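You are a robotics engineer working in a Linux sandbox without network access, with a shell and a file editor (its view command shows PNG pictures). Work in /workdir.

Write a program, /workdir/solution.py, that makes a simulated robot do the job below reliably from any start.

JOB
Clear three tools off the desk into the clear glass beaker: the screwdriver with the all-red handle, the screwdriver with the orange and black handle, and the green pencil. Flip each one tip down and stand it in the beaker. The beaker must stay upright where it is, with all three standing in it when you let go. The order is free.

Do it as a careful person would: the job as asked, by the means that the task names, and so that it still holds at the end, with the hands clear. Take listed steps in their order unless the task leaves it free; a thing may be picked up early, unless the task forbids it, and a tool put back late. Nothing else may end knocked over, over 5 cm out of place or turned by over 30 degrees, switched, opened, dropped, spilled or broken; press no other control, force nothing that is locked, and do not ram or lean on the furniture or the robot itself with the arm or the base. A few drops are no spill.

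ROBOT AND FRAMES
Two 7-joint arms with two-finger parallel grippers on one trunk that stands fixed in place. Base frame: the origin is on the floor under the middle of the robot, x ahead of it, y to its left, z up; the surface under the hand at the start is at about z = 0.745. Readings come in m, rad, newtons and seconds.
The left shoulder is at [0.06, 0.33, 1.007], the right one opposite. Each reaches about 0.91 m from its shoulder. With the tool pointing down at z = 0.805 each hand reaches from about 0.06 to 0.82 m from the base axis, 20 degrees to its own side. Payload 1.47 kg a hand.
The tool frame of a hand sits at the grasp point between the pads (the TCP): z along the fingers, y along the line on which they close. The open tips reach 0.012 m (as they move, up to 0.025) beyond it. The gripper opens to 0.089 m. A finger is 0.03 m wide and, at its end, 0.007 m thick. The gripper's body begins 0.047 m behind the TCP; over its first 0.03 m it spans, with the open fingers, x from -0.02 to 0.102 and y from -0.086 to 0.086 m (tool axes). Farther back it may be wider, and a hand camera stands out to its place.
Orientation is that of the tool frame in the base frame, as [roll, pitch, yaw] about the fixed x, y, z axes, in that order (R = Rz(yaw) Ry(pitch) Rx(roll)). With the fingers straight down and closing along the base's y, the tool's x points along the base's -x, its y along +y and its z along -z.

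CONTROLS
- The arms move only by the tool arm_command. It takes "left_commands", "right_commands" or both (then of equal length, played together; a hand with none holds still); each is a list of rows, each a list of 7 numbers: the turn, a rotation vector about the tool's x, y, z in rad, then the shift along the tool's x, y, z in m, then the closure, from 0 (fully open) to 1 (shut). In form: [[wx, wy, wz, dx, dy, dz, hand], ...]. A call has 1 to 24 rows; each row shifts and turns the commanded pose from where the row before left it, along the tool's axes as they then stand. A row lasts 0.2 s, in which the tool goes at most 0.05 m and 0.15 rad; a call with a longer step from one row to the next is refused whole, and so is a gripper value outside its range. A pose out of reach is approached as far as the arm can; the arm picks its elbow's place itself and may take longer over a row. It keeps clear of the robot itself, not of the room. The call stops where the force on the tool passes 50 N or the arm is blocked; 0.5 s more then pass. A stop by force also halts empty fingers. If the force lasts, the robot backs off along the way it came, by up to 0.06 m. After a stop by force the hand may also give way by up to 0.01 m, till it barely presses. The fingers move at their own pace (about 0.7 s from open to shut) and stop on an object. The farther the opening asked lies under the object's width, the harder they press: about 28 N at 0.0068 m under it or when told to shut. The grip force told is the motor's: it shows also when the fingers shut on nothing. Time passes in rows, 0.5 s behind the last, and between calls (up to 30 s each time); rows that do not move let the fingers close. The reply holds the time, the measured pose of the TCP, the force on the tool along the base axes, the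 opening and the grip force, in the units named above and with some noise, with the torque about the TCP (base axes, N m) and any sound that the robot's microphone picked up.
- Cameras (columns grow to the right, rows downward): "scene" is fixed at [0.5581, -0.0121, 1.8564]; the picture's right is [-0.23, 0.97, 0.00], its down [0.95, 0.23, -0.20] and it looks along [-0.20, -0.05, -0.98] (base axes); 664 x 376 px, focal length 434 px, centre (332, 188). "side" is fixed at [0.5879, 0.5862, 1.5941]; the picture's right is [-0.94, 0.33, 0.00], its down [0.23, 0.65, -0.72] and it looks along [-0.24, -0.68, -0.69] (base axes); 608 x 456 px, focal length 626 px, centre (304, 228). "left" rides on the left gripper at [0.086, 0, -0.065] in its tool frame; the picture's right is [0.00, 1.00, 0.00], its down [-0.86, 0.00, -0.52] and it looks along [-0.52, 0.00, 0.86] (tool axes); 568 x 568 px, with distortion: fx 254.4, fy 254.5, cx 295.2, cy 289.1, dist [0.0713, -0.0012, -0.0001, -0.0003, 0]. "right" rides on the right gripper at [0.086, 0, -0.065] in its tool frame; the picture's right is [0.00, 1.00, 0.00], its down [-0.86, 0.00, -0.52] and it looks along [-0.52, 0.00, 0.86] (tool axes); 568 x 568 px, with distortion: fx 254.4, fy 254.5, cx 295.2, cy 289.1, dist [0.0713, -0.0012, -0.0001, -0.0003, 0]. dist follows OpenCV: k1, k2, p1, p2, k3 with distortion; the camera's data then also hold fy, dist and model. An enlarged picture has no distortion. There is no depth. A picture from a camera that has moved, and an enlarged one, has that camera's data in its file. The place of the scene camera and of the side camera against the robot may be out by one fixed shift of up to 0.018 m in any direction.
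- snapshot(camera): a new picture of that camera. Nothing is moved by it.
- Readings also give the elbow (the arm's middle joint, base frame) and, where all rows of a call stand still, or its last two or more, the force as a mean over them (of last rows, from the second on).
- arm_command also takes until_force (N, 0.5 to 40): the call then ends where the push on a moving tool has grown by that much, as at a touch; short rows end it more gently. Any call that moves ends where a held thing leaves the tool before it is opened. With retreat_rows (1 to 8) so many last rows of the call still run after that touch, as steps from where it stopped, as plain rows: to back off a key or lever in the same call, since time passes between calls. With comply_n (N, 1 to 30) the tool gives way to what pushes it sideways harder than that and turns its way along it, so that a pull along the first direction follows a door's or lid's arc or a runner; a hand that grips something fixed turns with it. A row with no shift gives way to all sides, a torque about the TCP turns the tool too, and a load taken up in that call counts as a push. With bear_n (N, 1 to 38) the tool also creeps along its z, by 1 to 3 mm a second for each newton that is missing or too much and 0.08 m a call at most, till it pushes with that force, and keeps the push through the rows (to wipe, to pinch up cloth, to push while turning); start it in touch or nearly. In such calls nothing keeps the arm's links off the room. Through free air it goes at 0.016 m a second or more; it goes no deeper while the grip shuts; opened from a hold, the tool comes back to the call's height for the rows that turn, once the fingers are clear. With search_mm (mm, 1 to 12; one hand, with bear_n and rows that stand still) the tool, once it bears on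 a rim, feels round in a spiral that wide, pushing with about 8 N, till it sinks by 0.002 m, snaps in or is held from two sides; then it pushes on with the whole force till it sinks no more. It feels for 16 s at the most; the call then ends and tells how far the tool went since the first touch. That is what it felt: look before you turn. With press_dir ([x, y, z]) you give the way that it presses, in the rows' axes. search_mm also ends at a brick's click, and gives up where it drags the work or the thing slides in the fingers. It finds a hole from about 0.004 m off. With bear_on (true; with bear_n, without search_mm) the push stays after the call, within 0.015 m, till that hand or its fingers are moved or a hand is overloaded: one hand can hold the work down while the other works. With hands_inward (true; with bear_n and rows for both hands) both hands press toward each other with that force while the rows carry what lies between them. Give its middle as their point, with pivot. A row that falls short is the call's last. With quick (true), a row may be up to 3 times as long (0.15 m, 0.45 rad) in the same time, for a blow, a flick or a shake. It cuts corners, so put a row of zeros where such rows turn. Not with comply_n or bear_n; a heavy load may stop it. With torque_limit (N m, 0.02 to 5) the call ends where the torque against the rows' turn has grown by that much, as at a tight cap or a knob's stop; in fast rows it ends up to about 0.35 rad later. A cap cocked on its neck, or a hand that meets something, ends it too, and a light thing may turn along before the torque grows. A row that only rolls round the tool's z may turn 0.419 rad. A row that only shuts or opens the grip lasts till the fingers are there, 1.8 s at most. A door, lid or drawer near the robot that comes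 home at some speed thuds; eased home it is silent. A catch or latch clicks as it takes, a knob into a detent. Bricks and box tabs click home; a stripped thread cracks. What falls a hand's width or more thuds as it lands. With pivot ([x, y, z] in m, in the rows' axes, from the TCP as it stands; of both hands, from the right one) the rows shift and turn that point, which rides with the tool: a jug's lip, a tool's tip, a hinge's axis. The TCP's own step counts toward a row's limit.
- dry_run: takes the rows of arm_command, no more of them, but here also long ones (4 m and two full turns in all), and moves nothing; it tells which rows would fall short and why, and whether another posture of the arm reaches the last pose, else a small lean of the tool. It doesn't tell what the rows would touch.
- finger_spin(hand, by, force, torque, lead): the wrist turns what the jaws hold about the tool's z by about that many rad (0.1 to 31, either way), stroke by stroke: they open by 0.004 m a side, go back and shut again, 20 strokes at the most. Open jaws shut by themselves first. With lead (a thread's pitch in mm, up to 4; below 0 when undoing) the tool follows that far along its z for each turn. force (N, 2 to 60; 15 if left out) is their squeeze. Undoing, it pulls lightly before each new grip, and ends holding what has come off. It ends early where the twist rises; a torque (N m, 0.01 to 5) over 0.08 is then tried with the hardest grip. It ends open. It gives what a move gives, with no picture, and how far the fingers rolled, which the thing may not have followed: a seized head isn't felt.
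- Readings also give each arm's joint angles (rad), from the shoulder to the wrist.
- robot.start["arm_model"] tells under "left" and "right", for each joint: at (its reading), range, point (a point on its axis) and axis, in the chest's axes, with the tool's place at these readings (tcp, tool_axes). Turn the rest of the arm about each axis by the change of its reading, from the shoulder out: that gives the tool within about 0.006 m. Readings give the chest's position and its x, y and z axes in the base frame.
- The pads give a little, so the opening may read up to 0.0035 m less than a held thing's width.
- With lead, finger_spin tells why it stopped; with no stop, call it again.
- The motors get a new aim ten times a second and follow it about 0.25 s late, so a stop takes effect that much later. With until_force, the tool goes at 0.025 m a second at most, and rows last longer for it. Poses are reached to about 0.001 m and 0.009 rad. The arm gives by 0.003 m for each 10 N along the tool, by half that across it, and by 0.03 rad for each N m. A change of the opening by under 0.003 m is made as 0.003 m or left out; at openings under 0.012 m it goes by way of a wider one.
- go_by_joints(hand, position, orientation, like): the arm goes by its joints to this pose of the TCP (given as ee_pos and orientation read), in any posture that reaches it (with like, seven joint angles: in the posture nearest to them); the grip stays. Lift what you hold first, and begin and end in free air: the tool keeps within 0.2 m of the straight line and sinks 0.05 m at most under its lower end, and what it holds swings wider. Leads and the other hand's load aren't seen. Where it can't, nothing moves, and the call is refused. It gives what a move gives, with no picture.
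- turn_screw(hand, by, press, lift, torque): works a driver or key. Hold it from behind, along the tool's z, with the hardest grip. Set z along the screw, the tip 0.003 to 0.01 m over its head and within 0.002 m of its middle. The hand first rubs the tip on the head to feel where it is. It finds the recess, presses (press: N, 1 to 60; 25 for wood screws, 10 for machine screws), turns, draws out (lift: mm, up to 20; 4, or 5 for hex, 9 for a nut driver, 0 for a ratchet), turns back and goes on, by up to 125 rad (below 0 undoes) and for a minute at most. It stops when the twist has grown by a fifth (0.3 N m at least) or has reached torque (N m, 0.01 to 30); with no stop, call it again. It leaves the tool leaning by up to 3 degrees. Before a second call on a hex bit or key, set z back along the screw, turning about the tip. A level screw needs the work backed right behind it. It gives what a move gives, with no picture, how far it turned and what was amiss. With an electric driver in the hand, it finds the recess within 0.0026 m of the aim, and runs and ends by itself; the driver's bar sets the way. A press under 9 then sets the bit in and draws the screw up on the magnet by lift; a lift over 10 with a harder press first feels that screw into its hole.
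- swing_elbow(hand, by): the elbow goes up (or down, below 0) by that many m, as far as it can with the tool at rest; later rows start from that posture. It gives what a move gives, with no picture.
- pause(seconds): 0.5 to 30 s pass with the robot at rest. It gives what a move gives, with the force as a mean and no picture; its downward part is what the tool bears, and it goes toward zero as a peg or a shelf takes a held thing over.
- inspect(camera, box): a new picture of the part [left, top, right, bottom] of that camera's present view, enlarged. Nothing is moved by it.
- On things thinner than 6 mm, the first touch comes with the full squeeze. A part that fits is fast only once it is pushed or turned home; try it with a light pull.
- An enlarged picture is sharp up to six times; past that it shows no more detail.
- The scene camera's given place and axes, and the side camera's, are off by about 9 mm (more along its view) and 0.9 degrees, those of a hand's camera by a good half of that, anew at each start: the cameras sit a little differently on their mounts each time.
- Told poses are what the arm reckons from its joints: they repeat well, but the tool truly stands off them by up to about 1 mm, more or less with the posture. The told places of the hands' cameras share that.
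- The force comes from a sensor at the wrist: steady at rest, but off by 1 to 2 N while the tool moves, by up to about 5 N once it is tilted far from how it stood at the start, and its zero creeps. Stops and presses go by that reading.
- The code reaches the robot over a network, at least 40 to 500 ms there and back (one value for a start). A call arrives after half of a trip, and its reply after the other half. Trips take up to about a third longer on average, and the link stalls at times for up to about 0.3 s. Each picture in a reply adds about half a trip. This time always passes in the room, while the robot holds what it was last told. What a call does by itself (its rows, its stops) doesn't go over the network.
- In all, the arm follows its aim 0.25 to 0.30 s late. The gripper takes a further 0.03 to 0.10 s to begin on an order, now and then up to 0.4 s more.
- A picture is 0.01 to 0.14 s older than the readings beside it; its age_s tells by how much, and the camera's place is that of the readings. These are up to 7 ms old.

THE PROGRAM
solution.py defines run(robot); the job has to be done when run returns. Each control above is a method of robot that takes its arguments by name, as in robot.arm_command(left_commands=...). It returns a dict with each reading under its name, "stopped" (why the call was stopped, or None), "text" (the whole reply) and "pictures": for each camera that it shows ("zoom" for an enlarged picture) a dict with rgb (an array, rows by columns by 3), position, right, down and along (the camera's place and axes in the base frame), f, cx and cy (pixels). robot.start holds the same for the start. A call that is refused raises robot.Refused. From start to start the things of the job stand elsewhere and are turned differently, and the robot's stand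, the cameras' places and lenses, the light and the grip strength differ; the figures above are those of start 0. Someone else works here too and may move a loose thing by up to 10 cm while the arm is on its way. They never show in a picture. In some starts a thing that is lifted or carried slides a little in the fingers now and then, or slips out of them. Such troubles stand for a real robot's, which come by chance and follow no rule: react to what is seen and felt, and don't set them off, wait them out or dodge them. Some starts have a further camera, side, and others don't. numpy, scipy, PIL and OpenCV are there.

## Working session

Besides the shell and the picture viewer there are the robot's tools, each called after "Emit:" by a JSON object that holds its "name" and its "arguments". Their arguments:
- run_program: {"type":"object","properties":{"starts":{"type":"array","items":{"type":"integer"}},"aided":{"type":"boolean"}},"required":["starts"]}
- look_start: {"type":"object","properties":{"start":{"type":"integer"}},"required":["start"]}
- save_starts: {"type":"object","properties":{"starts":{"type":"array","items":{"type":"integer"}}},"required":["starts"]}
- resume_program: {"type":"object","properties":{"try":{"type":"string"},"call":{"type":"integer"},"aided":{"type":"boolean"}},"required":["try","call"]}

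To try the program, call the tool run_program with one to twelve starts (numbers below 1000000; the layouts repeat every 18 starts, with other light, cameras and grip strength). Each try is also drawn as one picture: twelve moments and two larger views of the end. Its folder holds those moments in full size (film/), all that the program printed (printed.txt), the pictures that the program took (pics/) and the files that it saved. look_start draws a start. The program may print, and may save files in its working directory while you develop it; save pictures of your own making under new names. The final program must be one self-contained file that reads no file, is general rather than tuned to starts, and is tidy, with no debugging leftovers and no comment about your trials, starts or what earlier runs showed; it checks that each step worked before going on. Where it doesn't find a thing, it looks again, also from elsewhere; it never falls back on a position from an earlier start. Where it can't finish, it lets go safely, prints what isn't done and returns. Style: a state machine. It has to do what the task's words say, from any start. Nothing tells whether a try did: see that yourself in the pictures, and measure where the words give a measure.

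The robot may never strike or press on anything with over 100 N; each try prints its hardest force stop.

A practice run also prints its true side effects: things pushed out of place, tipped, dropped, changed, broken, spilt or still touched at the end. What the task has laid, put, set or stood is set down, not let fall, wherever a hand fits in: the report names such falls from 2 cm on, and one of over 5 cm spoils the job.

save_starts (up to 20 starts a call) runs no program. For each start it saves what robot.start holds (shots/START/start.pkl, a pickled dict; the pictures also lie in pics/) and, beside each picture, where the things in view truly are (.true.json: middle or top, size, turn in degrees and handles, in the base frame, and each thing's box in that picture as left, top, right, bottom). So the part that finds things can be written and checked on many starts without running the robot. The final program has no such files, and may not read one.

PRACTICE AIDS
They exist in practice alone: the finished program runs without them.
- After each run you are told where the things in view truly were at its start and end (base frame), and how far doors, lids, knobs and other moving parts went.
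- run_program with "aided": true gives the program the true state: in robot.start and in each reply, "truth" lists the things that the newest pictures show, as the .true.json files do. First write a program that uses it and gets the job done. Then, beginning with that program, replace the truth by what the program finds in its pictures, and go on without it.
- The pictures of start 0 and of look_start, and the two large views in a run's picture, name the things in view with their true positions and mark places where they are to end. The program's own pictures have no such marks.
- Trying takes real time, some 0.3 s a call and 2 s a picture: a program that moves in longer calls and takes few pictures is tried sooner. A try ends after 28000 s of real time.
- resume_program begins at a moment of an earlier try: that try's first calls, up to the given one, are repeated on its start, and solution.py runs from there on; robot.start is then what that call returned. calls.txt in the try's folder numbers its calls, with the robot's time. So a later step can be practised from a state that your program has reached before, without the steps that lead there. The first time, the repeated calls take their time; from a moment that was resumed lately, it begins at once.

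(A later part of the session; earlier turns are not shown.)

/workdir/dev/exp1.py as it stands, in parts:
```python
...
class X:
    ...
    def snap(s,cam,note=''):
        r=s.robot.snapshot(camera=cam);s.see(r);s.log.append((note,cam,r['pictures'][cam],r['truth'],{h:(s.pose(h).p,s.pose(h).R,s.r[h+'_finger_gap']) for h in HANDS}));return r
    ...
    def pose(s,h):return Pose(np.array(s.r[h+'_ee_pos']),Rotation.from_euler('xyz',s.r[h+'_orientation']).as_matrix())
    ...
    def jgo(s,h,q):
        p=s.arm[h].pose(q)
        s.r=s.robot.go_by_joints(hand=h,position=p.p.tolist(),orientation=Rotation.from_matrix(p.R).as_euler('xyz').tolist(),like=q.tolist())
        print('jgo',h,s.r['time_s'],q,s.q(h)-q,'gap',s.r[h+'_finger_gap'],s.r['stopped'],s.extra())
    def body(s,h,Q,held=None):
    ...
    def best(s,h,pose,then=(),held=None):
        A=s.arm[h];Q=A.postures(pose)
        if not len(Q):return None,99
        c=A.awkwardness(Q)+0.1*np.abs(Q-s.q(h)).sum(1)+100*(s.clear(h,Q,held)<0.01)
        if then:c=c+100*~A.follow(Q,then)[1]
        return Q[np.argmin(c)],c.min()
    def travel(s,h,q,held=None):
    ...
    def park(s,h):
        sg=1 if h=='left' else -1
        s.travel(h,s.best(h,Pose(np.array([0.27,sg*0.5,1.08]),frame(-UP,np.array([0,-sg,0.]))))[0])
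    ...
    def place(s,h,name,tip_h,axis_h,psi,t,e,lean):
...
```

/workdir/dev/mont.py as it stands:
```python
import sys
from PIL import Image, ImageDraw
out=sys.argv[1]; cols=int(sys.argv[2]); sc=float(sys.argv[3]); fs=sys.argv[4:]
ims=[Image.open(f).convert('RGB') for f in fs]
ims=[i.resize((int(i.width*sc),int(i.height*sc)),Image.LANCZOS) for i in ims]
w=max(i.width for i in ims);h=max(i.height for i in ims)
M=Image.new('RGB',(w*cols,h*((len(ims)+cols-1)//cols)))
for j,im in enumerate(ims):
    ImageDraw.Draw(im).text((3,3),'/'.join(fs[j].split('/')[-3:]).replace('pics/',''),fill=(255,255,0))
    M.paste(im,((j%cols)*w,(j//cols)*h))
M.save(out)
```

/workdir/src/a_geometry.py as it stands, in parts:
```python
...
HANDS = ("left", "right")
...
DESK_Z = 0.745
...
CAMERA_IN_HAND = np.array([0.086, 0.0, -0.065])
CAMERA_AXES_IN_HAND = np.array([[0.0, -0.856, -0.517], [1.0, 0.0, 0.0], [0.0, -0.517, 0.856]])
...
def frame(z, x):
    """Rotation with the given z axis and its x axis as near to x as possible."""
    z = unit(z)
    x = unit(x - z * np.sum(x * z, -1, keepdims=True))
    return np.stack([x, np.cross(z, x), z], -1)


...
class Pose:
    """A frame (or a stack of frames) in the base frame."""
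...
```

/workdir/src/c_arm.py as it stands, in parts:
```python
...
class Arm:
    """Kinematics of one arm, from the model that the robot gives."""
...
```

```bash
cd /workdir; R=runs/005_start0; sed -e 's/stopped in row \([0-9]*\) .*/STOP \1/' $R/printed.txt | cut -c1-330 | grep -v "^jgo" | head -64; ls $R $R/pics | grep -v json | tr '\n' ' '
```

```text
  TRUTH start 4.5 [('cross', [0.375, 0.113, 0.76], -135.0, 0, [0.745, 0.776]), ('insul', [0.678, -0.235, 0.755], 103.0, 90, [0.74, 0.77]), ('penci', [0.263, -0.079, 0.749], 136.0, 0, [0.745, 0.753]), ('glass', [0.395, -0.194, 0.8], -78.0, 0, [0.745, 0.855])]
go right 1 6.9 [ 0.2702 -0.4999  1.0796] err [0.     0.0001 0.    ] [0. 0. 0.] F [0.0, 0.2, 0.0] [-0.02, 0.02, -0.01] gap 0.0376 0.0 None []
pick pencil 0.3756775748825235
  TRUTH pre 8.7 [('cross', [0.375, 0.113, 0.76], -135.0, 0, [0.745, 0.776]), ('insul', [0.678, -0.235, 0.755], 103.0, 90, [0.74, 0.77]), ('penci', [0.263, -0.079, 0.749], 136.0, 0, [0.745, 0.753]), ('glass', [0.395, -0.194, 0.8], -78.0, 0, [0.745, 0.855])]
go right 3 10.3 [ 0.2977 -0.1126  0.8339] err [-0.0001  0.     -0.0005] [-0.0031  0.0059 -0.0013] F [-0.2, 0.2, 0.3] [-0.04, -0.02, 0.0] gap 0.0376 0.0 None []
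  TRUTH near 10.3 [('cross', [0.375, 0.113, 0.76], -135.0, 0, [0.745, 0.776]), ('insul', [0.678, -0.235, 0.755], 103.0, 90, [0.74, 0.77]), ('penci', [0.263, -0.079, 0.749], 136.0, 0, [0.745, 0.753]), ('glass', [0.395, -0.194, 0.8], -78.0, 0, [0.745, 0.855])]
go right 2 11.7 [ 0.2979 -0.1125  0.7866] err [0.0001 0.0001 0.0002] [-0.0032 -0.0051  0.0044] F [-0.4, -0.1, 0.6] [0.0, -0.06, -0.01] gap 0.0376 0.1 None []
go right 3 13.0 [ 0.2982 -0.1125  0.7747] err [0.0004 0.0001 0.0003] [ 0.0001  0.0069 -0.0013] F [-0.2, 0.0, 0.4] [-0.02, -0.03, 0.0] gap 0.0376 0.2 None []
  TRUTH at 13.0 [('cross', [0.375, 0.113, 0.76], -135.0, 0, [0.745, 0.776]), ('insul', [0.678, -0.235, 0.755], 103.0, 90, [0.74, 0.77]), ('penci', [0.263, -0.079, 0.749], 136.0, 0, [0.745, 0.753]), ('glass', [0.395, -0.194, 0.8], -78.0, 0, [0.745, 0.855])]
go right 1 14.6 [ 0.2984 -0.1123  0.7751] err [0.0002 0.0002 0.0004] [-0.0012 -0.     -0.    ] F [0.1, 0.5, 1.9] [-0.02, -0.03, 0.0] gap 0.0068 27.7 None []
  TRUTH shut 14.6 [('cross', [0.375, 0.113, 0.76], -135.0, 0, [0.745, 0.776]), ('insul', [0.678, -0.235, 0.755], 103.0, 90, [0.74, 0.77]), ('penci', [0.265, -0.077, 0.749], 135.0, 9, [0.744, 0.753]), ('glass', [0.395, -0.194, 0.8], -78.0, 0, [0.745, 0.855])]
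in hand [0.117  0.0038 0.0714] [-0.9371 -0.0182 -0.3485]
go right 5 16.5 [ 0.2973 -0.1129  0.9041] err [-0.0005 -0.0003 -0.0003] [-0.0002 -0.0051  0.0016] F [-0.3, 0.2, 0.3] [-0.04, -0.05, -0.02] gap 0.0068 27.2 None []
weight [-0.24, 0.21, 0.17]
  TRUTH lifted 18.1 [('cross', [0.375, 0.113, 0.76], -135.0, 0, [0.745, 0.776]), ('insul', [0.678, -0.235, 0.755], 103.0, 90, [0.74, 0.77]), ('penci', [0.264, -0.078, 0.877], 135.0, 10, [0.872, 0.882]), ('glass', [0.395, -0.194, 0.8], -78.0, 0, [0.745, 0.855])]
expected centre [[ 0.2628 -0.0792  0.8771]]
place pencil lean 23.20479070279834 4.686987805302707 0.005718661977221546 [-0.3181  0.8686 -0.38  ]
  TRUTH over 28.8 [('cross', [0.375, 0.113, 0.76], -135.0, 0, [0.745, 0.776]), ('insul', [0.678, -0.235, 0.755], 103.0, 90, [0.74, 0.77]), ('penci', [0.366, -0.214, 0.958], 19.0, 90, [0.877, 1.039]), ('glass', [0.395, -0.194, 0.8], -78.0, 0, [0.745, 0.855])]
expected centre [[ 0.3661 -0.2134  0.9591]]
go right 12 34.3 [ 0.3761 -0.2366  0.8953] err [-0.0003  0.0001  0.0005] [-0.0015 -0.002   0.0037] F [-0.3, 0.4, 0.2] [-0.08, -0.03, 0.0] gap 0.0068 27.4 None []
go right 10 36.2 [ 0.3776 -0.236   0.882 ] err [-0.0016 -0.0003  0.0147] [ 0.0002 -0.0012  0.0044] F [-0.4, 0.5, 0.8] [-0.12, -0.04, -0.01] gap 0.0068 27.7 STOP 7
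tip at [[ 0.0195 -0.0011  0.0065]]
  TRUTH in 36.2 [('cross', [0.375, 0.113, 0.76], -135.0, 0, [0.745, 0.776]), ('insul', [0.678, -0.235, 0.755], 103.0, 90, [0.74, 0.77]), ('penci', [0.384, -0.208, 0.834], 18.0, 91, [0.753, 0.915]), ('glass', [0.395, -0.194, 0.8], -78.0, 0, [0.745, 0.855])]
go right 1 37.5 [ 0.3775 -0.236   0.882 ] err [-0.0001  0.      0.    ] [-0.001  0.    -0.   ] F [-0.5, 0.6, 0.6] [-0.12, -0.05, -0.04] gap 0.022 0.1 None []
  TRUTH open 37.5 [('cross', [0.375, 0.113, 0.76], -135.0, 0, [0.745, 0.776]), ('insul', [0.678, -0.235, 0.755], 103.0, 90, [0.74, 0.77]), ('penci', [0.382, -0.204, 0.83], 13.0, 89, [0.753, 0.908]), ('glass', [0.395, -0.194, 0.8], -78.0, 0, [0.745, 0.855])]
go right 11 40.6 [ 0.3995 -0.2972  0.9687] err [-0.0004 -0.0004  0.0001] [ 0.0025  0.0037 -0.0061] F [-0.3, 0.5, 0.5] [-0.08, -0.03, -0.02] gap 0.022 0.0 None []
  TRUTH out 43.2 [('cross', [0.375, 0.113, 0.76], -135.0, 0, [0.745, 0.776]), ('insul', [0.678, -0.235, 0.755], 103.0, 90, [0.74, 0.77]), ('penci', [0.382, -0.204, 0.83], 13.0, 89, [0.753, 0.908]), ('glass', [0.395, -0.194, 0.8], -78.0, 0, [0.745, 0.855])]
go right 1 50.4 [ 0.3995 -0.2969  0.9683] err [0. 0. 0.] [0.0017 0.0008 0.0008] F [-0.3, 0.6, 0.1] [-0.05, -0.02, -0.01] gap 0.0528 0.0 None []
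pick insulated screwdriver 0.31846543650419606
  TRUTH pre 53.8 [('cross', [0.375, 0.113, 0.76], -135.0, 0, [0.745, 0.776]), ('insul', [0.678, -0.235, 0.755], 103.0, 90, [0.74, 0.77]), ('penci', [0.383, -0.202, 0.83], 15.0, 89, [0.753, 0.908]), ('glass', [0.396, -0.193, 0.8], -76.0, 0, [0.745, 0.855])]
go right 5 55.7 [ 0.6235 -0.2408  0.8347] err [-0.0024  0.0062 -0.0012] [-0.0274 -0.0051 -0.0156] F [-1.7, 9.4, -1.3] [-0.29, -0.02, -0.21] gap 0.0517 0.0 None []
  TRUTH near 55.7 [('cross', [0.375, 0.113, 0.76], -135.0, 0, [0.745, 0.776]), ('insul', [0.678, -0.235, 0.755], 103.0, 90, [0.74, 0.77]), ('penci', [0.383, -0.202, 0.83], 15.0, 89, [0.753, 0.908]), ('glass', [0.396, -0.193, 0.8], -76.0, 0, [0.745, 0.855])]
go right 2 57.8 [ 0.6289 -0.2527  0.7898] err [ 0.003  -0.0057  0.0019] [0.0314 0.009  0.0151] F [0.2, 0.0, -0.3] [-0.02, 0.02, 0.01] gap 0.0528 0.1 None []
go right 4 60.1 [ 0.6262 -0.2462  0.7753] err [ 0.0003  0.0008 -0.0006] [-0.0005  0.0037 -0.0001] F [0.1, 0.0, -0.2] [0.0, 0.03, 0.03] gap 0.0528 0.1 None []
  TRUTH at 60.1 [('cross', [0.375, 0.113, 0.76], -135.0, 0, [0.745, 0.776]), ('insul', [0.678, -0.235, 0.755], 103.0, 90, [0.74, 0.77]), ('penci', [0.383, -0.202, 0.83], 15.0, 89, [0.753, 0.908]), ('glass', [0.396, -0.193, 0.8], -76.0, 0, [0.745, 0.855])]
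go right 1 62.1 [ 0.6258 -0.246   0.7751] err [-0.0004  0.0002 -0.0002] [ 0.001 -0.007 -0.   ] F [0.4, 0.1, -0.1] [-0.04, 0.04, 0.01] gap 0.0228 28.4 None []
  TRUTH shut 62.1 [('cross', [0.375, 0.113, 0.76], -135.0, 0, [0.745, 0.776]), ('insul', [0.677, -0.235, 0.755], 103.0, 90, [0.74, 0.77]), ('penci', [0.383, -0.202, 0.83], 15.0, 89, [0.753, 0.908]), ('glass', [0.396, -0.193, 0.8], -76.0, 0, [0.745, 0.855])]
in hand [0.1253 0.0008 0.0801] [-0.9077 -0.0003 -0.4196]
go right 7 64.4 [ 0.6252 -0.2464  0.9665] err [-0.0007  0.0006  0.0006] [-0.0024 -0.0003  0.0017] F [0.2, -0.1, -1.2] [0.02, 0.05, 0.02] gap 0.0228 27.7 None []
weight [0.33, -0.1, -1.01]
  TRUTH lifted 66.0 [('cross', [0.375, 0.113, 0.76], -135.0, 0, [0.745, 0.776]), ('insul', [0.677, -0.236, 0.946], 103.0, 90, [0.931, 0.962]), ('penci', [0.383, -0.202, 0.83], 15.0, 89, [0.753, 0.908]), ('glass', [0.396, -0.193, 0.8], -76.0, 0, [0.745, 0.855])]
expected centre [[ 0.6763 -0.2348  0.9464]]
place insulated screwdriver lean 20.626480624709636 3.5139139854189567 0.009621162532804602 [-0.2283  0.6883 -0.6886]
  TRUTH over 75.8 [('cross', [0.375, 0.113, 0.76], -135.0, 0, [0.745, 0.776]), ('insul', [0.395, -0.159, 0.969], -46.0, 21, [0.875, 1.064]), ('penci', [0.383, -0.202, 0.83], 15.0, 89, [0.753, 0.908]), ('glass', [0.396, -0.193, 0.8], -76.0, 0, [0.745, 0.855])]
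expected centre [[ 0.3938 -0.1592  0.9691]]
go right 12 81.3 [ 0.3982 -0.1753  0.9137] err [-0.0005  0.0004 -0.0003] [-0.0003 -0.0001 -0.0024] F [-0.4, 0.5, -0.7] [-0.08, -0.05, -0.02] gap 0.0228 27.7 None []
go right 10 83.4 [ 0.3989 -0.177   0.8991] err [0.0007 0.0016 0.0126] [-0.0013  0.0019 -0.0021] F [-0.3, 0.2, 0.9] [-0.07, -0.04, -0.03] gap 0.0228 28.1 STOP 7
tip at [[-0.0104 -0.0169  0.0047]]
  TRUTH in 83.4 [('cross', [0.375, 0.113, 0.76], -135.0, 0, [0.745, 0.776]), ('insul', [0.392, -0.176, 0.844], -46.0, 21, [0.75, 0.938]), ('penci', [0.382, -0.205, 0.831], 8.0, 83, [0.753, 0.91]), ('glass', [0.396, -0.193, 0.8], -76.0, 0, [0.745, 0.855])]
go right 1 84.7 [ 0.3977 -0.1772  0.8995] err [-0.0012 -0.0002  0.0004] [ 0.0064 -0.0012  0.0062] F [-0.3, 0.2, 0.2] [-0.04, -0.03, -0.02] gap 0.0369 0.0 None []
  TRUTH open 84.7 [('cross', [0.375, 0.113, 0.76], -135.0, 0, [0.745, 0.776]), ('insul', [0.394, -0.177, 0.842], -57.0, 24, [0.749, 0.935]), ('penci', [0.382, -0.205, 0.831], 8.0, 83, [0.753, 0.91]), ('glass', [0.396, -0.193, 0.8], -76.0, 0, [0.745, 0.855])]
go right 12 88.0 [ 0.4146 -0.2262  1.0081] err [ 0.0013 -0.0008  0.0003] [0. 0. 0.] F [-0.6, 0.2, 0.2] [-0.06, -0.04, -0.05] gap 0.0369 0.0 None []
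  TRUTH out 90.6 [('cross', [0.375, 0.113, 0.76], -135.0, 0, [0.745, 0.776]), ('insul', [0.394, -0.177, 0.842], -57.0, 24, [0.749, 0.935]), ('penci', [0.382, -0.205, 0.831], 8.0, 83, [0.753, 0.91]), ('glass', [0.396, -0.193, 0.8], -76.0, 0, [0.745, 0.855])]
go left 1 97.0 [0.3943 0.0151 1.0598] err [0. 0. 0.] [0. 0. 0.] F [1.3, -0.5, 0.2] [0.16, 0.16, -0.11] gap 0.064 0.1 None []
pick cross screwdriver 0.6454031228049486
  TRUTH pre 103.5 [('cross', [0.375, 0.113, 0.76], -135.0, 0, [0.745, 0.776]), ('insul', [0.394, -0.177, 0.842], -57.0, 24, [0.749, 0.935]), ('penci', [0.382, -0.205, 0.831], 8.0, 83, [0.753, 0.91]), ('glass', [0.396, -0.193, 0.8], -76.0, 0, [0.745, 0.855])]
go left 3 105.0 [0.4167 0.1544 0.8356] err [ 0.0001 -0.0002 -0.    ] [0.0033 0.0002 0.0048] F [0.2, -0.8, -0.6] [0.11, 0.07, -0.06] gap 0.064 0.1 None []
  TRUTH near 105.0 [('cross', [0.375, 0.113, 0.76], -135.0, 0, [0.745, 0.776]), ('insul', [0.394, -0.177, 0.842], -57.0, 24, [0.749, 0.935]), ('penci', [0.382, -0.205, 0.831], 8.0, 83, [0.753, 0.91]), ('glass', [0.396, -0.193, 0.8], -76.0, 0, [0.745, 0.855])]
go left 2 106.3 [0.4168 0.1548 0.7873] err [ 0.0002  0.0002 -0.0003] [-0.0048  0.0011 -0.0026] F [0.6, -0.5, -1.1] [0.06, 0.15, -0.09] gap 0.064 0.0 None []
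go left 3 107.6 [0.4165 0.1542 0.7757] err [-0.0001 -0.0004  0.0001] [ 0.0048 -0.0019  0.0039] F [0.4, -1.0, -0.6] [0.14, 0.1, -0.1] gap 0.064 0.0 None []
  TRUTH at 107.6 [('cross', [0.375, 0.113, 0.76], -135.0, 0, [0.745, 0.776]), ('insul', [0.394, -0.177, 0.842], -57.0, 24, [0.749, 0.935]), ('penci', [0.382, -0.205, 0.831], 8.0, 83, [0.753, 0.91]), ('glass', [0.396, -0.193, 0.8], -76.0, 0, [0.745, 0.855])]
go left 1 109.6 [0.4165 0.1543 0.7758] err [0.     0.0001 0.0001] [0. 0. 0.] F [0.3, -0.8, -0.6] [0.12, 0.09, -0.08] gap 0.0333 27.4 None []
  TRUTH shut 109.6 [('cross', [0.375, 0.113, 0.76], -135.0, 1, [0.745, 0.776]), ('insul', [0.394, -0.177, 0.842], -57.0, 24, [0.749, 0.935]), ('penci', [0.382, -0.205, 0.831], 8.0, 83, [0.753, 0.91]), ('glass', [0.396, -0.193, 0.8], -76.0, 0, [0.745, 0.855])]
in hand [0.1226 0.0002 0.1048] [-0.8202  0.0005 -0.5721]
runs/005_start0: calls.txt film film.png log.pkl pics printed.txt solution.py  runs/005_start0/pics: 000_left.png 000_right.png 000_scene.png 000_side.png 003_scene.png 007_right.png 010_right.png 013_right.png 015_right.png 019_right.png 022_left.png 026_right.png 027_left.png 031_right.png 033_right.png 037_right.png 038_left.png 039_zoom.png 045_right.png 048_right.png 051_right.png 054_right.png 057_right.png 060_left.png 063_right.png 064_left.png 068_right.png 070_right.png 074_right.png 075_left.png 076_zoom.png 083_left.png 085_left.png 088_left.png 091_left.png 094_left.png 097_right.png 101_left.png 102_right.png 106_left.png 108_left.png 112_left.png 113_right.png 114_zoom.png 118_zoom.png 119_zoom.png 
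```

```bash
cd /workdir; R=runs/005_start0; sed -e 's/stopped in row \([0-9]*\) .*/STOP \1/' $R/printed.txt | cut -c1-330 | grep -A12 "in hand .0.1226"; P=$R/pics; python3 dev/mont.py dev/m.png 4 0.68 $P/013_right.png $P/026_right.png $P/027_left.png $P/039_zoom.png $P/045_right.png $P/048_right.png $P/070_right.png $P/076_zoom.png $P/094_left.png $P/097_right.png $P/101_left.png $P/102_right.png
```

```text
in hand [0.1226 0.0002 0.1048] [-0.8202  0.0005 -0.5721]
go left 5 111.5 [0.4167 0.1552 0.9057] err [0.0001 0.0006 0.0001] [-0.0018 -0.0019 -0.0026] F [0.0, -0.9, -1.9] [0.13, 0.05, -0.07] gap 0.0333 27.5 None []
weight [0.25, -0.73, -1.88]
  TRUTH lifted 113.2 [('cross', [0.375, 0.114, 0.89], -135.0, 0, [0.874, 0.906]), ('insul', [0.394, -0.177, 0.842], -57.0, 24, [0.749, 0.935]), ('penci', [0.382, -0.205, 0.831], 8.0, 83, [0.753, 0.91]), ('glass', [0.396, -0.193, 0.8], -76.0, 0, [0.745, 0.855])]
expected centre [[0.3754 0.1137 0.8897]]
jgo right 117.6 [-0.3091 -0.4284 -0.229   2.2483  0.4395  1.4804  0.8057] [-0.0159  0.0004  0.013  -0.0003  0.0075  0.0016 -0.0047] gap 0.0369 None []
place cross screwdriver lean 0.0 5.924022042288476 -0.0003338045328855517 [-0.2449 -0.7828 -0.5721]
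jgo left 121.1 [ 0.7154  0.0689 -0.083   2.1068  0.8437  1.0706 -0.63  ] [-0.1204  0.0011  0.121   0.0002 -0.0077 -0.0026  0.005 ] gap 0.0333 None []
jgo left 124.3 [ 0.7951  0.1858 -0.0764  1.868   1.1454  0.9828  1.3543] [-0.0221 -0.0028  0.0244  0.006   0.0046 -0.0088 -0.0053] gap 0.0333 None []
  TRUTH over 124.3 [('cross', [0.402, -0.186, 0.982], 15.0, 90, [0.88, 1.084]), ('insul', [0.529, -0.145, 0.767], -74.0, 97, [0.74, 0.793]), ('penci', [0.557, -0.163, 0.766], -175.0, 163, [0.745, 0.786]), ('glass', [0.468, -0.163, 0.782], -73.0, 83, [0.74, 0.824])]
expected centre [[ 0.4013 -0.187   0.9818]]
go left 12 129.8 [ 0.3932 -0.1599  0.9301] err [0.0004 0.001  0.0001] [-0.      0.0038 -0.0025] F [0.9, -0.9, -1.3] [0.15, 0.09, -0.17] gap 0.0333 27.3 None []
go left 10 132.7 [ 0.3902 -0.1597  0.9058] err [-0.0003 -0.0008  0.0033] [-0.      0.0038 -0.0025] F [0.9, -0.3, 0.1] [0.12, 0.11, -0.16] gap 0.0333 28.0 STOP 10
```

View /workdir/dev/m.png

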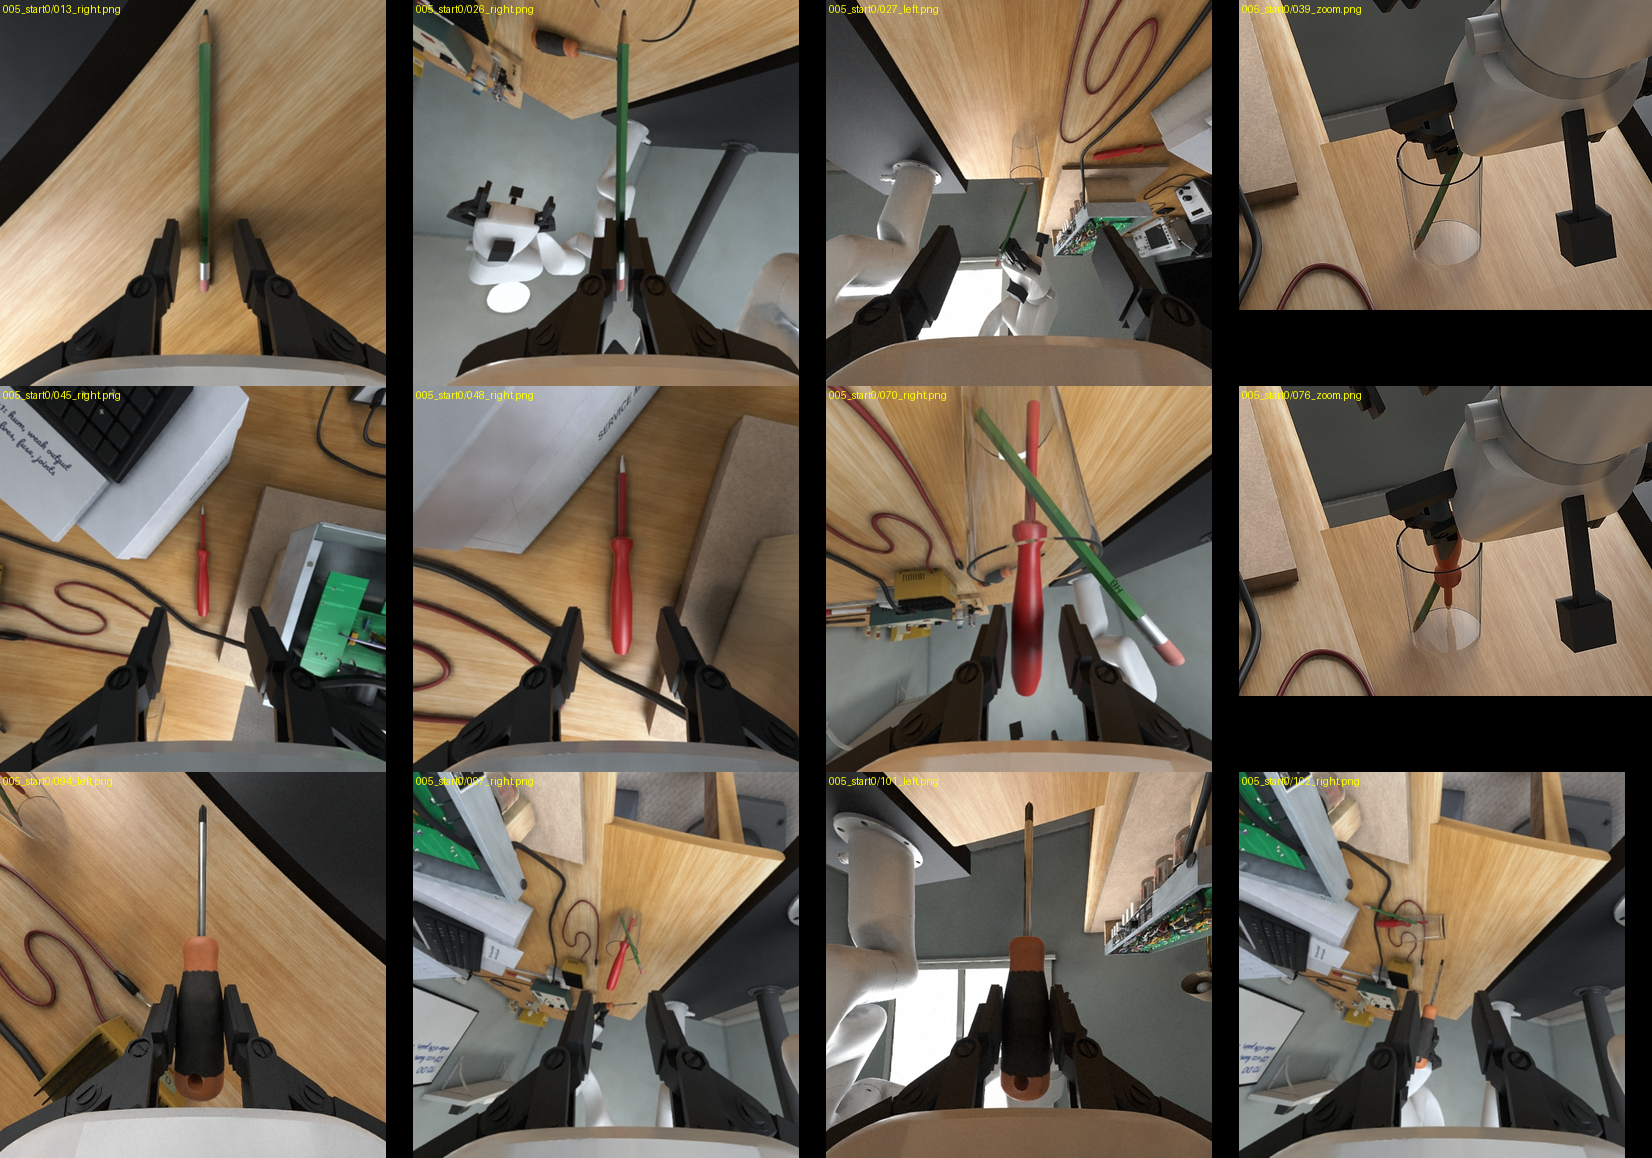

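```bash
cd /workdir; R=runs/005_start0; grep -n "jgo" $R/printed.txt | cut -c1-200; ls $R/film; cat > dev/t3.py <<'E'
import pickle,time
exec(open('src/a_geometry.py').read()); exec(open('src/c_arm.py').read()); exec(open('dev/exp1.py').read())
s=pickle.load(open('shots/0/start.pkl','rb'))
A=Arm(s,'left')
a=np.array([0.7154,0.0689,-0.083,2.1068,0.8437,1.0706,-0.63]);b=np.array([0.7951,0.1858,-0.0764,1.868,1.1454,0.9828,1.3543])
tip=np.array([0.1226,0,0.1048])
for t in np.linspace(0,1,11):
    P=A.pose(a+t*(b-a));print(t.round(1),P.p,P.place(tip[None]))
E
python3 dev/t3.py
```

```text
1:jgo left 2.0 [-0.44   -0.7219 -0.1573  2.3202 -0.1036  1.5374 -2.1257] [ 0.039  -0.0021 -0.0257 -0.0022 -0.0184  0.0036  0.0207] gap 0.0887 None []
2:jgo right 4.5 [-0.2346 -0.7518 -0.2862  2.316  -0.1942  1.557  -2.0143] [ 0.0076 -0.0042 -0.0048  0.002  -0.0028 -0.002   0.0053] gap 0.0887 None []
4:jgo left 5.6 [-0.44   -0.7219 -0.1573  2.3202 -0.1036  1.5374 -2.1257] [ 0.039  -0.0021 -0.0257 -0.0022 -0.0164  0.0036  0.0207] gap 0.0887 None []
7:jgo right 8.7 [ 0.5052 -0.3541  0.0263  2.5925  0.4028  1.0385 -2.0743] [ 0.0048  0.0051  0.0017 -0.0055 -0.0088  0.0035  0.0083] gap 0.0376 None []
21:jgo left 23.6 [ 0.3646 -0.3147  0.1879  2.2189  0.5936  1.0048  1.8343] [-0.0246  0.0007  0.0211 -0.0019  0.0064  0.0072 -0.0033] gap 0.0887 None []
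23:jgo right 26.6 [ 0.2827 -0.3022 -0.3717  2.4207  0.6349  1.5128 -0.9155] [-0.0277  0.0042  0.0257 -0.0037  0.0041  0.0092 -0.0065] gap 0.0068 None []
24:jgo right 28.8 [ 0.3136 -0.0942 -0.6531  2.3102  0.7842  1.7758  0.2657] [-0.0416  0.0012  0.0371  0.0008  0.0008  0.0022 -0.0057] gap 0.0068 None []
35:jgo left 49.1 [-0.3278 -0.736  -0.2288  2.3183 -0.1528  1.5466 -2.0657] [-0.0092 -0.001   0.0038  0.0017  0.0048 -0.0016 -0.0063] gap 0.0887 None []
38:jgo right 51.9 [ 0.3265  0.2285 -0.3135  2.0784  0.6037  1.4208  0.1656] [-0.0075  0.0005  0.0065 -0.0014  0.0003  0.0032  0.0004] gap 0.0532 None []
39:jgo right 53.8 [ 0.2035  0.081  -0.0663  2.113   0.0868  0.5145 -0.1543] [ 0.0465  0.001  -0.0467 -0.001   0.0022  0.0035 -0.0007] gap 0.0528 None []
53:jgo left 71.6 [ 0.3646 -0.3147  0.1879  2.2189  0.5936  1.0048  1.8343] [-0.0226  0.0007  0.0181 -0.0019  0.0054  0.0062 -0.0003] gap 0.0887 None []
55:jgo right 74.2 [ 0.167  -0.0855 -0.0117  2.1956  0.3747  1.021   0.6672] [ 0.128  -0.0015 -0.1263  0.0014 -0.0117 -0.002   0.0048] gap 0.0228 None []
56:jgo right 75.8 [ 0.0379 -0.2237 -0.0186  2.2533  0.7676  1.4567  1.2257] [ 0.0091  0.0007 -0.0094 -0.0003 -0.0016  0.0003 -0.0007] gap 0.0228 None []
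67:jgo right 95.7 [-0.3444 -0.7333 -0.2179  2.3186 -0.1454  1.5447 -2.0743] [ 0.0074 -0.0037 -0.0071  0.0014 -0.0026 -0.0017  0.0043] gap 0.0369 None []
70:jgo left 100.1 [ 0.375  -0.1231  0.065   2.1955  0.5096  1.2004 -0.1659] [ 0.072  -0.0009 -0.067   0.0015 -0.0106 -0.0044  0.0109] gap 0.064 None []
71:jgo left 103.5 [ 0.3828  0.0943 -0.204   2.1529  0.5273  1.3175 -2.4257] [-0.0668 -0.0003  0.068  -0.0009 -0.0073 -0.0015  0.0087] gap 0.064 None []
85:jgo right 117.6 [-0.3091 -0.4284 -0.229   2.2483  0.4395  1.4804  0.8057] [-0.0159  0.0004  0.013  -0.0003  0.0075  0.0016 -0.0047] gap 0.0369 None []
87:jgo left 121.1 [ 0.7154  0.0689 -0.083   2.1068  0.8437  1.0706 -0.63  ] [-0.1204  0.0011  0.121   0.0002 -0.0077 -0.0026  0.005 ] gap 0.0333 None []
88:jgo left 124.3 [ 0.7951  0.1858 -0.0764  1.868   1.1454  0.9828  1.3543] [-0.0221 -0.0028  0.0244  0.006   0.0046 -0.0088 -0.0053] gap 0.0333 None []
99:jgo left 145.1 [-0.3278 -0.736  -0.2288  2.3183 -0.1528  1.5466 -2.0657] [-0.0072 -0.004   0.0018  0.0047  0.0028 -0.0036 -0.0093] gap 0.0485 None []
00_0s.png
01_10s.png
02_24s.png
03_34s.png
04_49s.png
05_62s.png
06_81s.png
07_96s.png
08_110s.png
09_124s.png
10_140s.png
11_156s.png
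0.0 [ 0.3696 -0.0636  0.9604] [[ 0.424  -0.2037  0.902 ]]
0.1 [ 0.3741 -0.075   0.9678] [[ 0.4431 -0.2027  0.8974]]
0.2 [ 0.3784 -0.0864  0.9754] [[ 0.4576 -0.1994  0.8919]]
0.3 [ 0.3825 -0.0976  0.9832] [[ 0.467  -0.1947  0.886 ]]
0.4 [ 0.3865 -0.1087  0.991 ] [[ 0.4713 -0.1894  0.8801]]
0.5 [ 0.3902 -0.1196  0.999 ] [[ 0.4702 -0.1844  0.8749]]
0.6 [ 0.3938 -0.1304  1.0071] [[ 0.4642 -0.1805  0.871 ]]
0.7 [ 0.3971 -0.141   1.0153] [[ 0.4536 -0.1783  0.8689]]
0.8 [ 0.4003 -0.1514  1.0236] [[ 0.439  -0.1784  0.8694]]
0.9 [ 0.4032 -0.1617  1.032 ] [[ 0.4212 -0.1812  0.873 ]]
1.0 [ 0.406  -0.1718  1.0405] [[ 0.4013 -0.1868  0.88  ]]
```

```bash
cd /workdir; cat > dev/vis.py <<'E'
import json,cv2,numpy as np,pickle
def load(f):
    p={k:(np.array(v) if isinstance(v,list) else v) for k,v in json.load(open(f[:-3]+'json')).items()};p['rgb']=cv2.imread(f)[...,::-1].copy();return p
def project(p,P):
    d=P-p['position'];w=d@p['along'];x=d@p['right']/w;y=d@p['down']/w
    if 'dist' in p:
        r2=x*x+y*y;k=1+p['dist'][0]*r2+p['dist'][1]*r2*r2;x=x*k;y=y*k
    return np.stack([p['cx']+p['f']*x,p['cy']+p.get('fy',p['f'])*y],-1)
def ray(p,u,v):
    x=(u-p['cx'])/p['f'];y=(v-p['cy'])/p.get('fy',p['f']);x0,y0=x,y
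    if 'dist' in p:
        for _ in range(10):
            r2=x*x+y*y;k=1+p['dist'][0]*r2+p['dist'][1]*r2*r2;x=x0/k;y=y0/k
    return p['along']+x*p['right']+y*p['down']
def back(p,u,v,z):
    d=ray(p,u,v);return p['position']+d*(z-p['position'][2])/d[2]
def tri(obs):
    A=np.zeros((3,3));b=np.zeros(3)
    for p,u,v in obs:
        d=ray(p,u,v);d/=np.linalg.norm(d);M=np.eye(3)-np.outer(d,d);A+=M;b+=M@p['position']
    return np.linalg.solve(A,b)
def warp(p,P):
    uv=project(p,P).astype('f4');return cv2.remap(p['rgb'],uv[...,0],uv[...,1],cv2.INTER_LINEAR)
E
cat > dev/t4.py <<'E'
exec(open('dev/vis.py').read())
R='runs/005_start0/pics/'
outs=[]
for f,c,yaw,L in [('010_right',[0.263,-0.079,0.749],136,.172),('013_right',[0.263,-0.079,0.749],136,.172),('048_right',[0.678,-0.235,0.755],13,.19),('085_left',[0.375,0.113,0.76],-135,.204)]:
    p=load(R+f+'.png');u=np.array([np.cos(np.radians(yaw)),np.sin(np.radians(yaw)),0]);n=np.array([-u[1],u[0],0])
    s,t=np.meshgrid(np.arange(-0.02,0.22,0.0002),np.arange(-0.022,0.022,0.0002))
    o=warp(p,np.array(c)+(L/2-s)[...,None]*u+t[...,None]*n)
    for k in range(0,22):
        x=int((k*0.01+0.02)/0.0002);o[-25:,x]=255;cv2.putText(o,str(k*10),(x+2,212),0,0.4,(255,255,255))
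    for k in range(-20,21,5):o[int((k/1000+0.022)/0.0002),:25]=255
    outs.append(o)
cv2.imwrite('dev/m.png',np.vstack(outs)[...,::-1])
a=load(R+'045_right.png');b=load('runs/003_start0/pics/008_right.png')
cv2.imwrite('dev/m2.png',np.hstack([a['rgb'],b['rgb']])[...,::-1])
E
python3 dev/t4.py
```

```text
(no output)
```

View /workdir/dev/m.png

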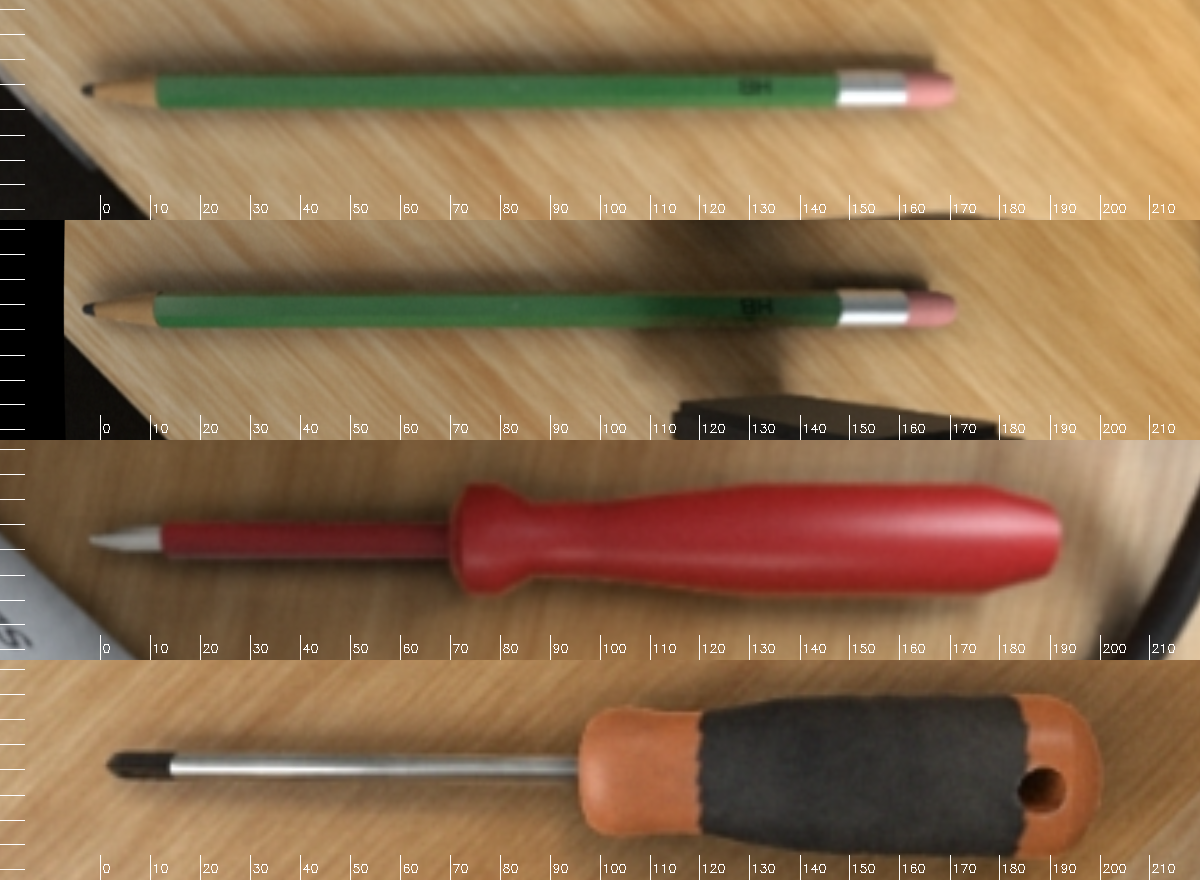

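View /workdir/dev/m2.png

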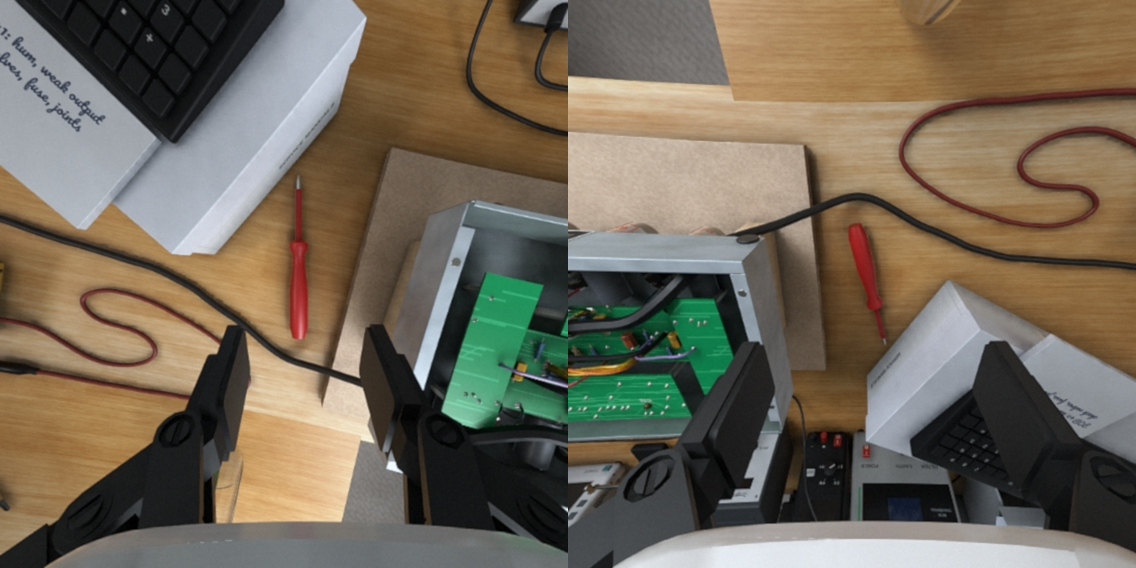

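```bash
cd /workdir; cat > dev/t5.py <<'E'
exec(open('dev/vis.py').read())
np.set_printoptions(precision=3,suppress=True)
a=load('runs/005_start0/pics/045_right.png');b=load('runs/003_start0/pics/008_right.png');c=load('runs/003_start0/pics/002_zoom.png')
print('butt',tri([(a,298,339),(b,855-568,223)]), tri([(b,855-568,223),(c,1015-664,88)]))
print('box near top corner',tri([(a,172,252),(b,950-568,282)]),tri([(b,950-568,282),(c,1110-664,205)]))
print('box far top corner',tri([(a,366,18),(b,866-568,442)]))
print('amp near top corner',tri([(b,745-568,252),(c,908-664,33)]))
print('amp screw near',tri([(b,743-568,293),(c,897-664,59)]))
print('amp screw far',tri([(a,456,262),(c,853-664,198)]))
print('amp far top corner',tri([(a,470,202),(c,843-664,241)]))
print('board',back(a,390,148,.76),back(a,323,403,.76),back(b,805-568,145,.76),back(b,826-568,369,.76))
for u,v in [(755,235),(790,218),(820,206),(860,196),(890,207),(930,230)]:
    print([back(b,u-568,v,z) for z in(.75,.78,.81,.85)])
for u,v in [(925,48),(960,50),(1000,51),(1030,58),(1060,85)]:
    print('c',[back(c,u-664,v,z) for z in(.75,.78,.81,.85)])
for u,v in [(360,381),(330,372),(300,360),(270,345),(240,320)]:
    print('a',[back(a,u,v,z) for z in(.75,.78,.81,.85)])
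E
python3 dev/t5.py
```

```text
butt [ 0.583 -0.255  0.75 ] [ 0.588 -0.249  0.731]
box near top corner [ 0.655 -0.117  0.771] [ 0.665 -0.128  0.751]
box far top corner [ 0.849 -0.241  0.853]
amp near top corner [ 0.56  -0.314  0.891]
amp screw near [ 0.582 -0.313  0.906]
amp screw far [ 0.688 -0.296  0.958]
amp far top corner [ 0.717 -0.298  0.95 ]
board [ 0.819 -0.309  0.76 ] [ 0.515 -0.308  0.76 ] [ 0.506 -0.295  0.76 ] [ 0.815 -0.299  0.76 ]
[array([ 0.598, -0.367,  0.75 ]), array([ 0.587, -0.354,  0.78 ]), array([ 0.577, -0.341,  0.81 ]), array([ 0.563, -0.324,  0.85 ])]
[array([ 0.577, -0.323,  0.75 ]), array([ 0.569, -0.315,  0.78 ]), array([ 0.561, -0.306,  0.81 ]), array([ 0.549, -0.295,  0.85 ])]
[array([ 0.564, -0.288,  0.75 ]), array([ 0.557, -0.283,  0.78 ]), array([ 0.55 , -0.278,  0.81 ]), array([ 0.54 , -0.272,  0.85 ])]
[array([ 0.553, -0.243,  0.75 ]), array([ 0.547, -0.243,  0.78 ]), array([ 0.541, -0.242,  0.81 ]), array([ 0.533, -0.242,  0.85 ])]
[array([ 0.565, -0.209,  0.75 ]), array([ 0.557, -0.212,  0.78 ]), array([ 0.55 , -0.216,  0.81 ]), array([ 0.541, -0.22 ,  0.85 ])]
[array([ 0.591, -0.161,  0.75 ]), array([ 0.581, -0.169,  0.78 ]), array([ 0.572, -0.177,  0.81 ]), array([ 0.559, -0.188,  0.85 ])]
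c [array([ 0.571, -0.337,  0.75 ]), array([ 0.57 , -0.328,  0.78 ]), array([ 0.57, -0.32,  0.81]), array([ 0.57 , -0.308,  0.85 ])]
c [array([ 0.565, -0.305,  0.75 ]), array([ 0.565, -0.297,  0.78 ]), array([ 0.565, -0.289,  0.81 ]), array([ 0.564, -0.278,  0.85 ])]
c [array([ 0.557, -0.268,  0.75 ]), array([ 0.557, -0.261,  0.78 ]), array([ 0.557, -0.254,  0.81 ]), array([ 0.557, -0.245,  0.85 ])]
c [array([ 0.557, -0.239,  0.75 ]), array([ 0.557, -0.232,  0.78 ]), array([ 0.557, -0.226,  0.81 ]), array([ 0.557, -0.218,  0.85 ])]
c [array([ 0.575, -0.205,  0.75 ]), array([ 0.574, -0.199,  0.78 ]), array([ 0.574, -0.194,  0.81 ]), array([ 0.573, -0.187,  0.85 ])]
a [array([ 0.549, -0.349,  0.75 ]), array([ 0.561, -0.338,  0.78 ]), array([ 0.573, -0.327,  0.81 ]), array([ 0.59 , -0.312,  0.85 ])]
a [array([ 0.551, -0.309,  0.75 ]), array([ 0.563, -0.302,  0.78 ]), array([ 0.575, -0.295,  0.81 ]), array([ 0.592, -0.285,  0.85 ])]
a [array([ 0.558, -0.269,  0.75 ]), array([ 0.569, -0.266,  0.78 ]), array([ 0.581, -0.262,  0.81 ]), array([ 0.596, -0.258,  0.85 ])]
a [array([ 0.568, -0.228,  0.75 ]), array([ 0.579, -0.229,  0.78 ]), array([ 0.589, -0.229,  0.81 ]), array([ 0.603, -0.23 ,  0.85 ])]
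a [array([ 0.591, -0.185,  0.75 ]), array([ 0.599, -0.19 ,  0.78 ]), array([ 0.608, -0.195,  0.81 ]), array([ 0.619, -0.201,  0.85 ])]
```

```bash
cd /workdir; cat > dev/exp2.py <<'E'

def run(robot):
    x=X(robot)
    try:
        def view(h,eye,target,top):
            C=frame(np.array(target,float)-eye,np.cross(np.array(target,float)-eye,top));R=C@CAMERA_AXES_IN_HAND.T
            q,c=x.best(h,Pose(np.array(eye)-R@CAMERA_IN_HAND,R))
            if c>50:print('no view',h,eye,c);return
            x.travel(h,q);x.snap(h,'survey')
        x.T.setdefault('glass beaker',{'centre':[0.4,0,0.8]})
        for h in HANDS:x.park(h)
        for h,sg in (('left',1),('right',-1)):
            view(h,[0.36,sg*0.30,1.14],[0.34,sg*0.24,DESK_Z],np.array([0,-sg,0.]))
            view(h,[0.50,sg*0.20,1.14],[0.42,sg*0.20,DESK_Z],np.array([1.,0,0]))
            view(h,[0.27,sg*0.08,1.10],[0.38,sg*0.12,DESK_Z],np.array([-1.,-sg*0.6,0]))
            if h=='right':
                c=np.array(x.T['insulated screwdriver']['centre'])
                for dx,dy in ((0.02,-0.08),(-0.04,0.09),(-0.14,-0.03)):
                    view(h,c+[dx,dy,0.36],c+[-0.06,0,0],np.array([1.,0,0]))
            x.park(h)
        x.snap('scene')
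    finally:
        pickle.dump(x.log,open('log.pkl','wb'))
E
sed -e '/^def run/,$d' dev/exp1.py > dev/exp1b.py
cat src/a_geometry.py src/c_arm.py dev/exp1b.py dev/exp2.py | sed -e "s/print('jgo'/0 and print('jgo'/" > solution.py
```

```text
(no output)
```

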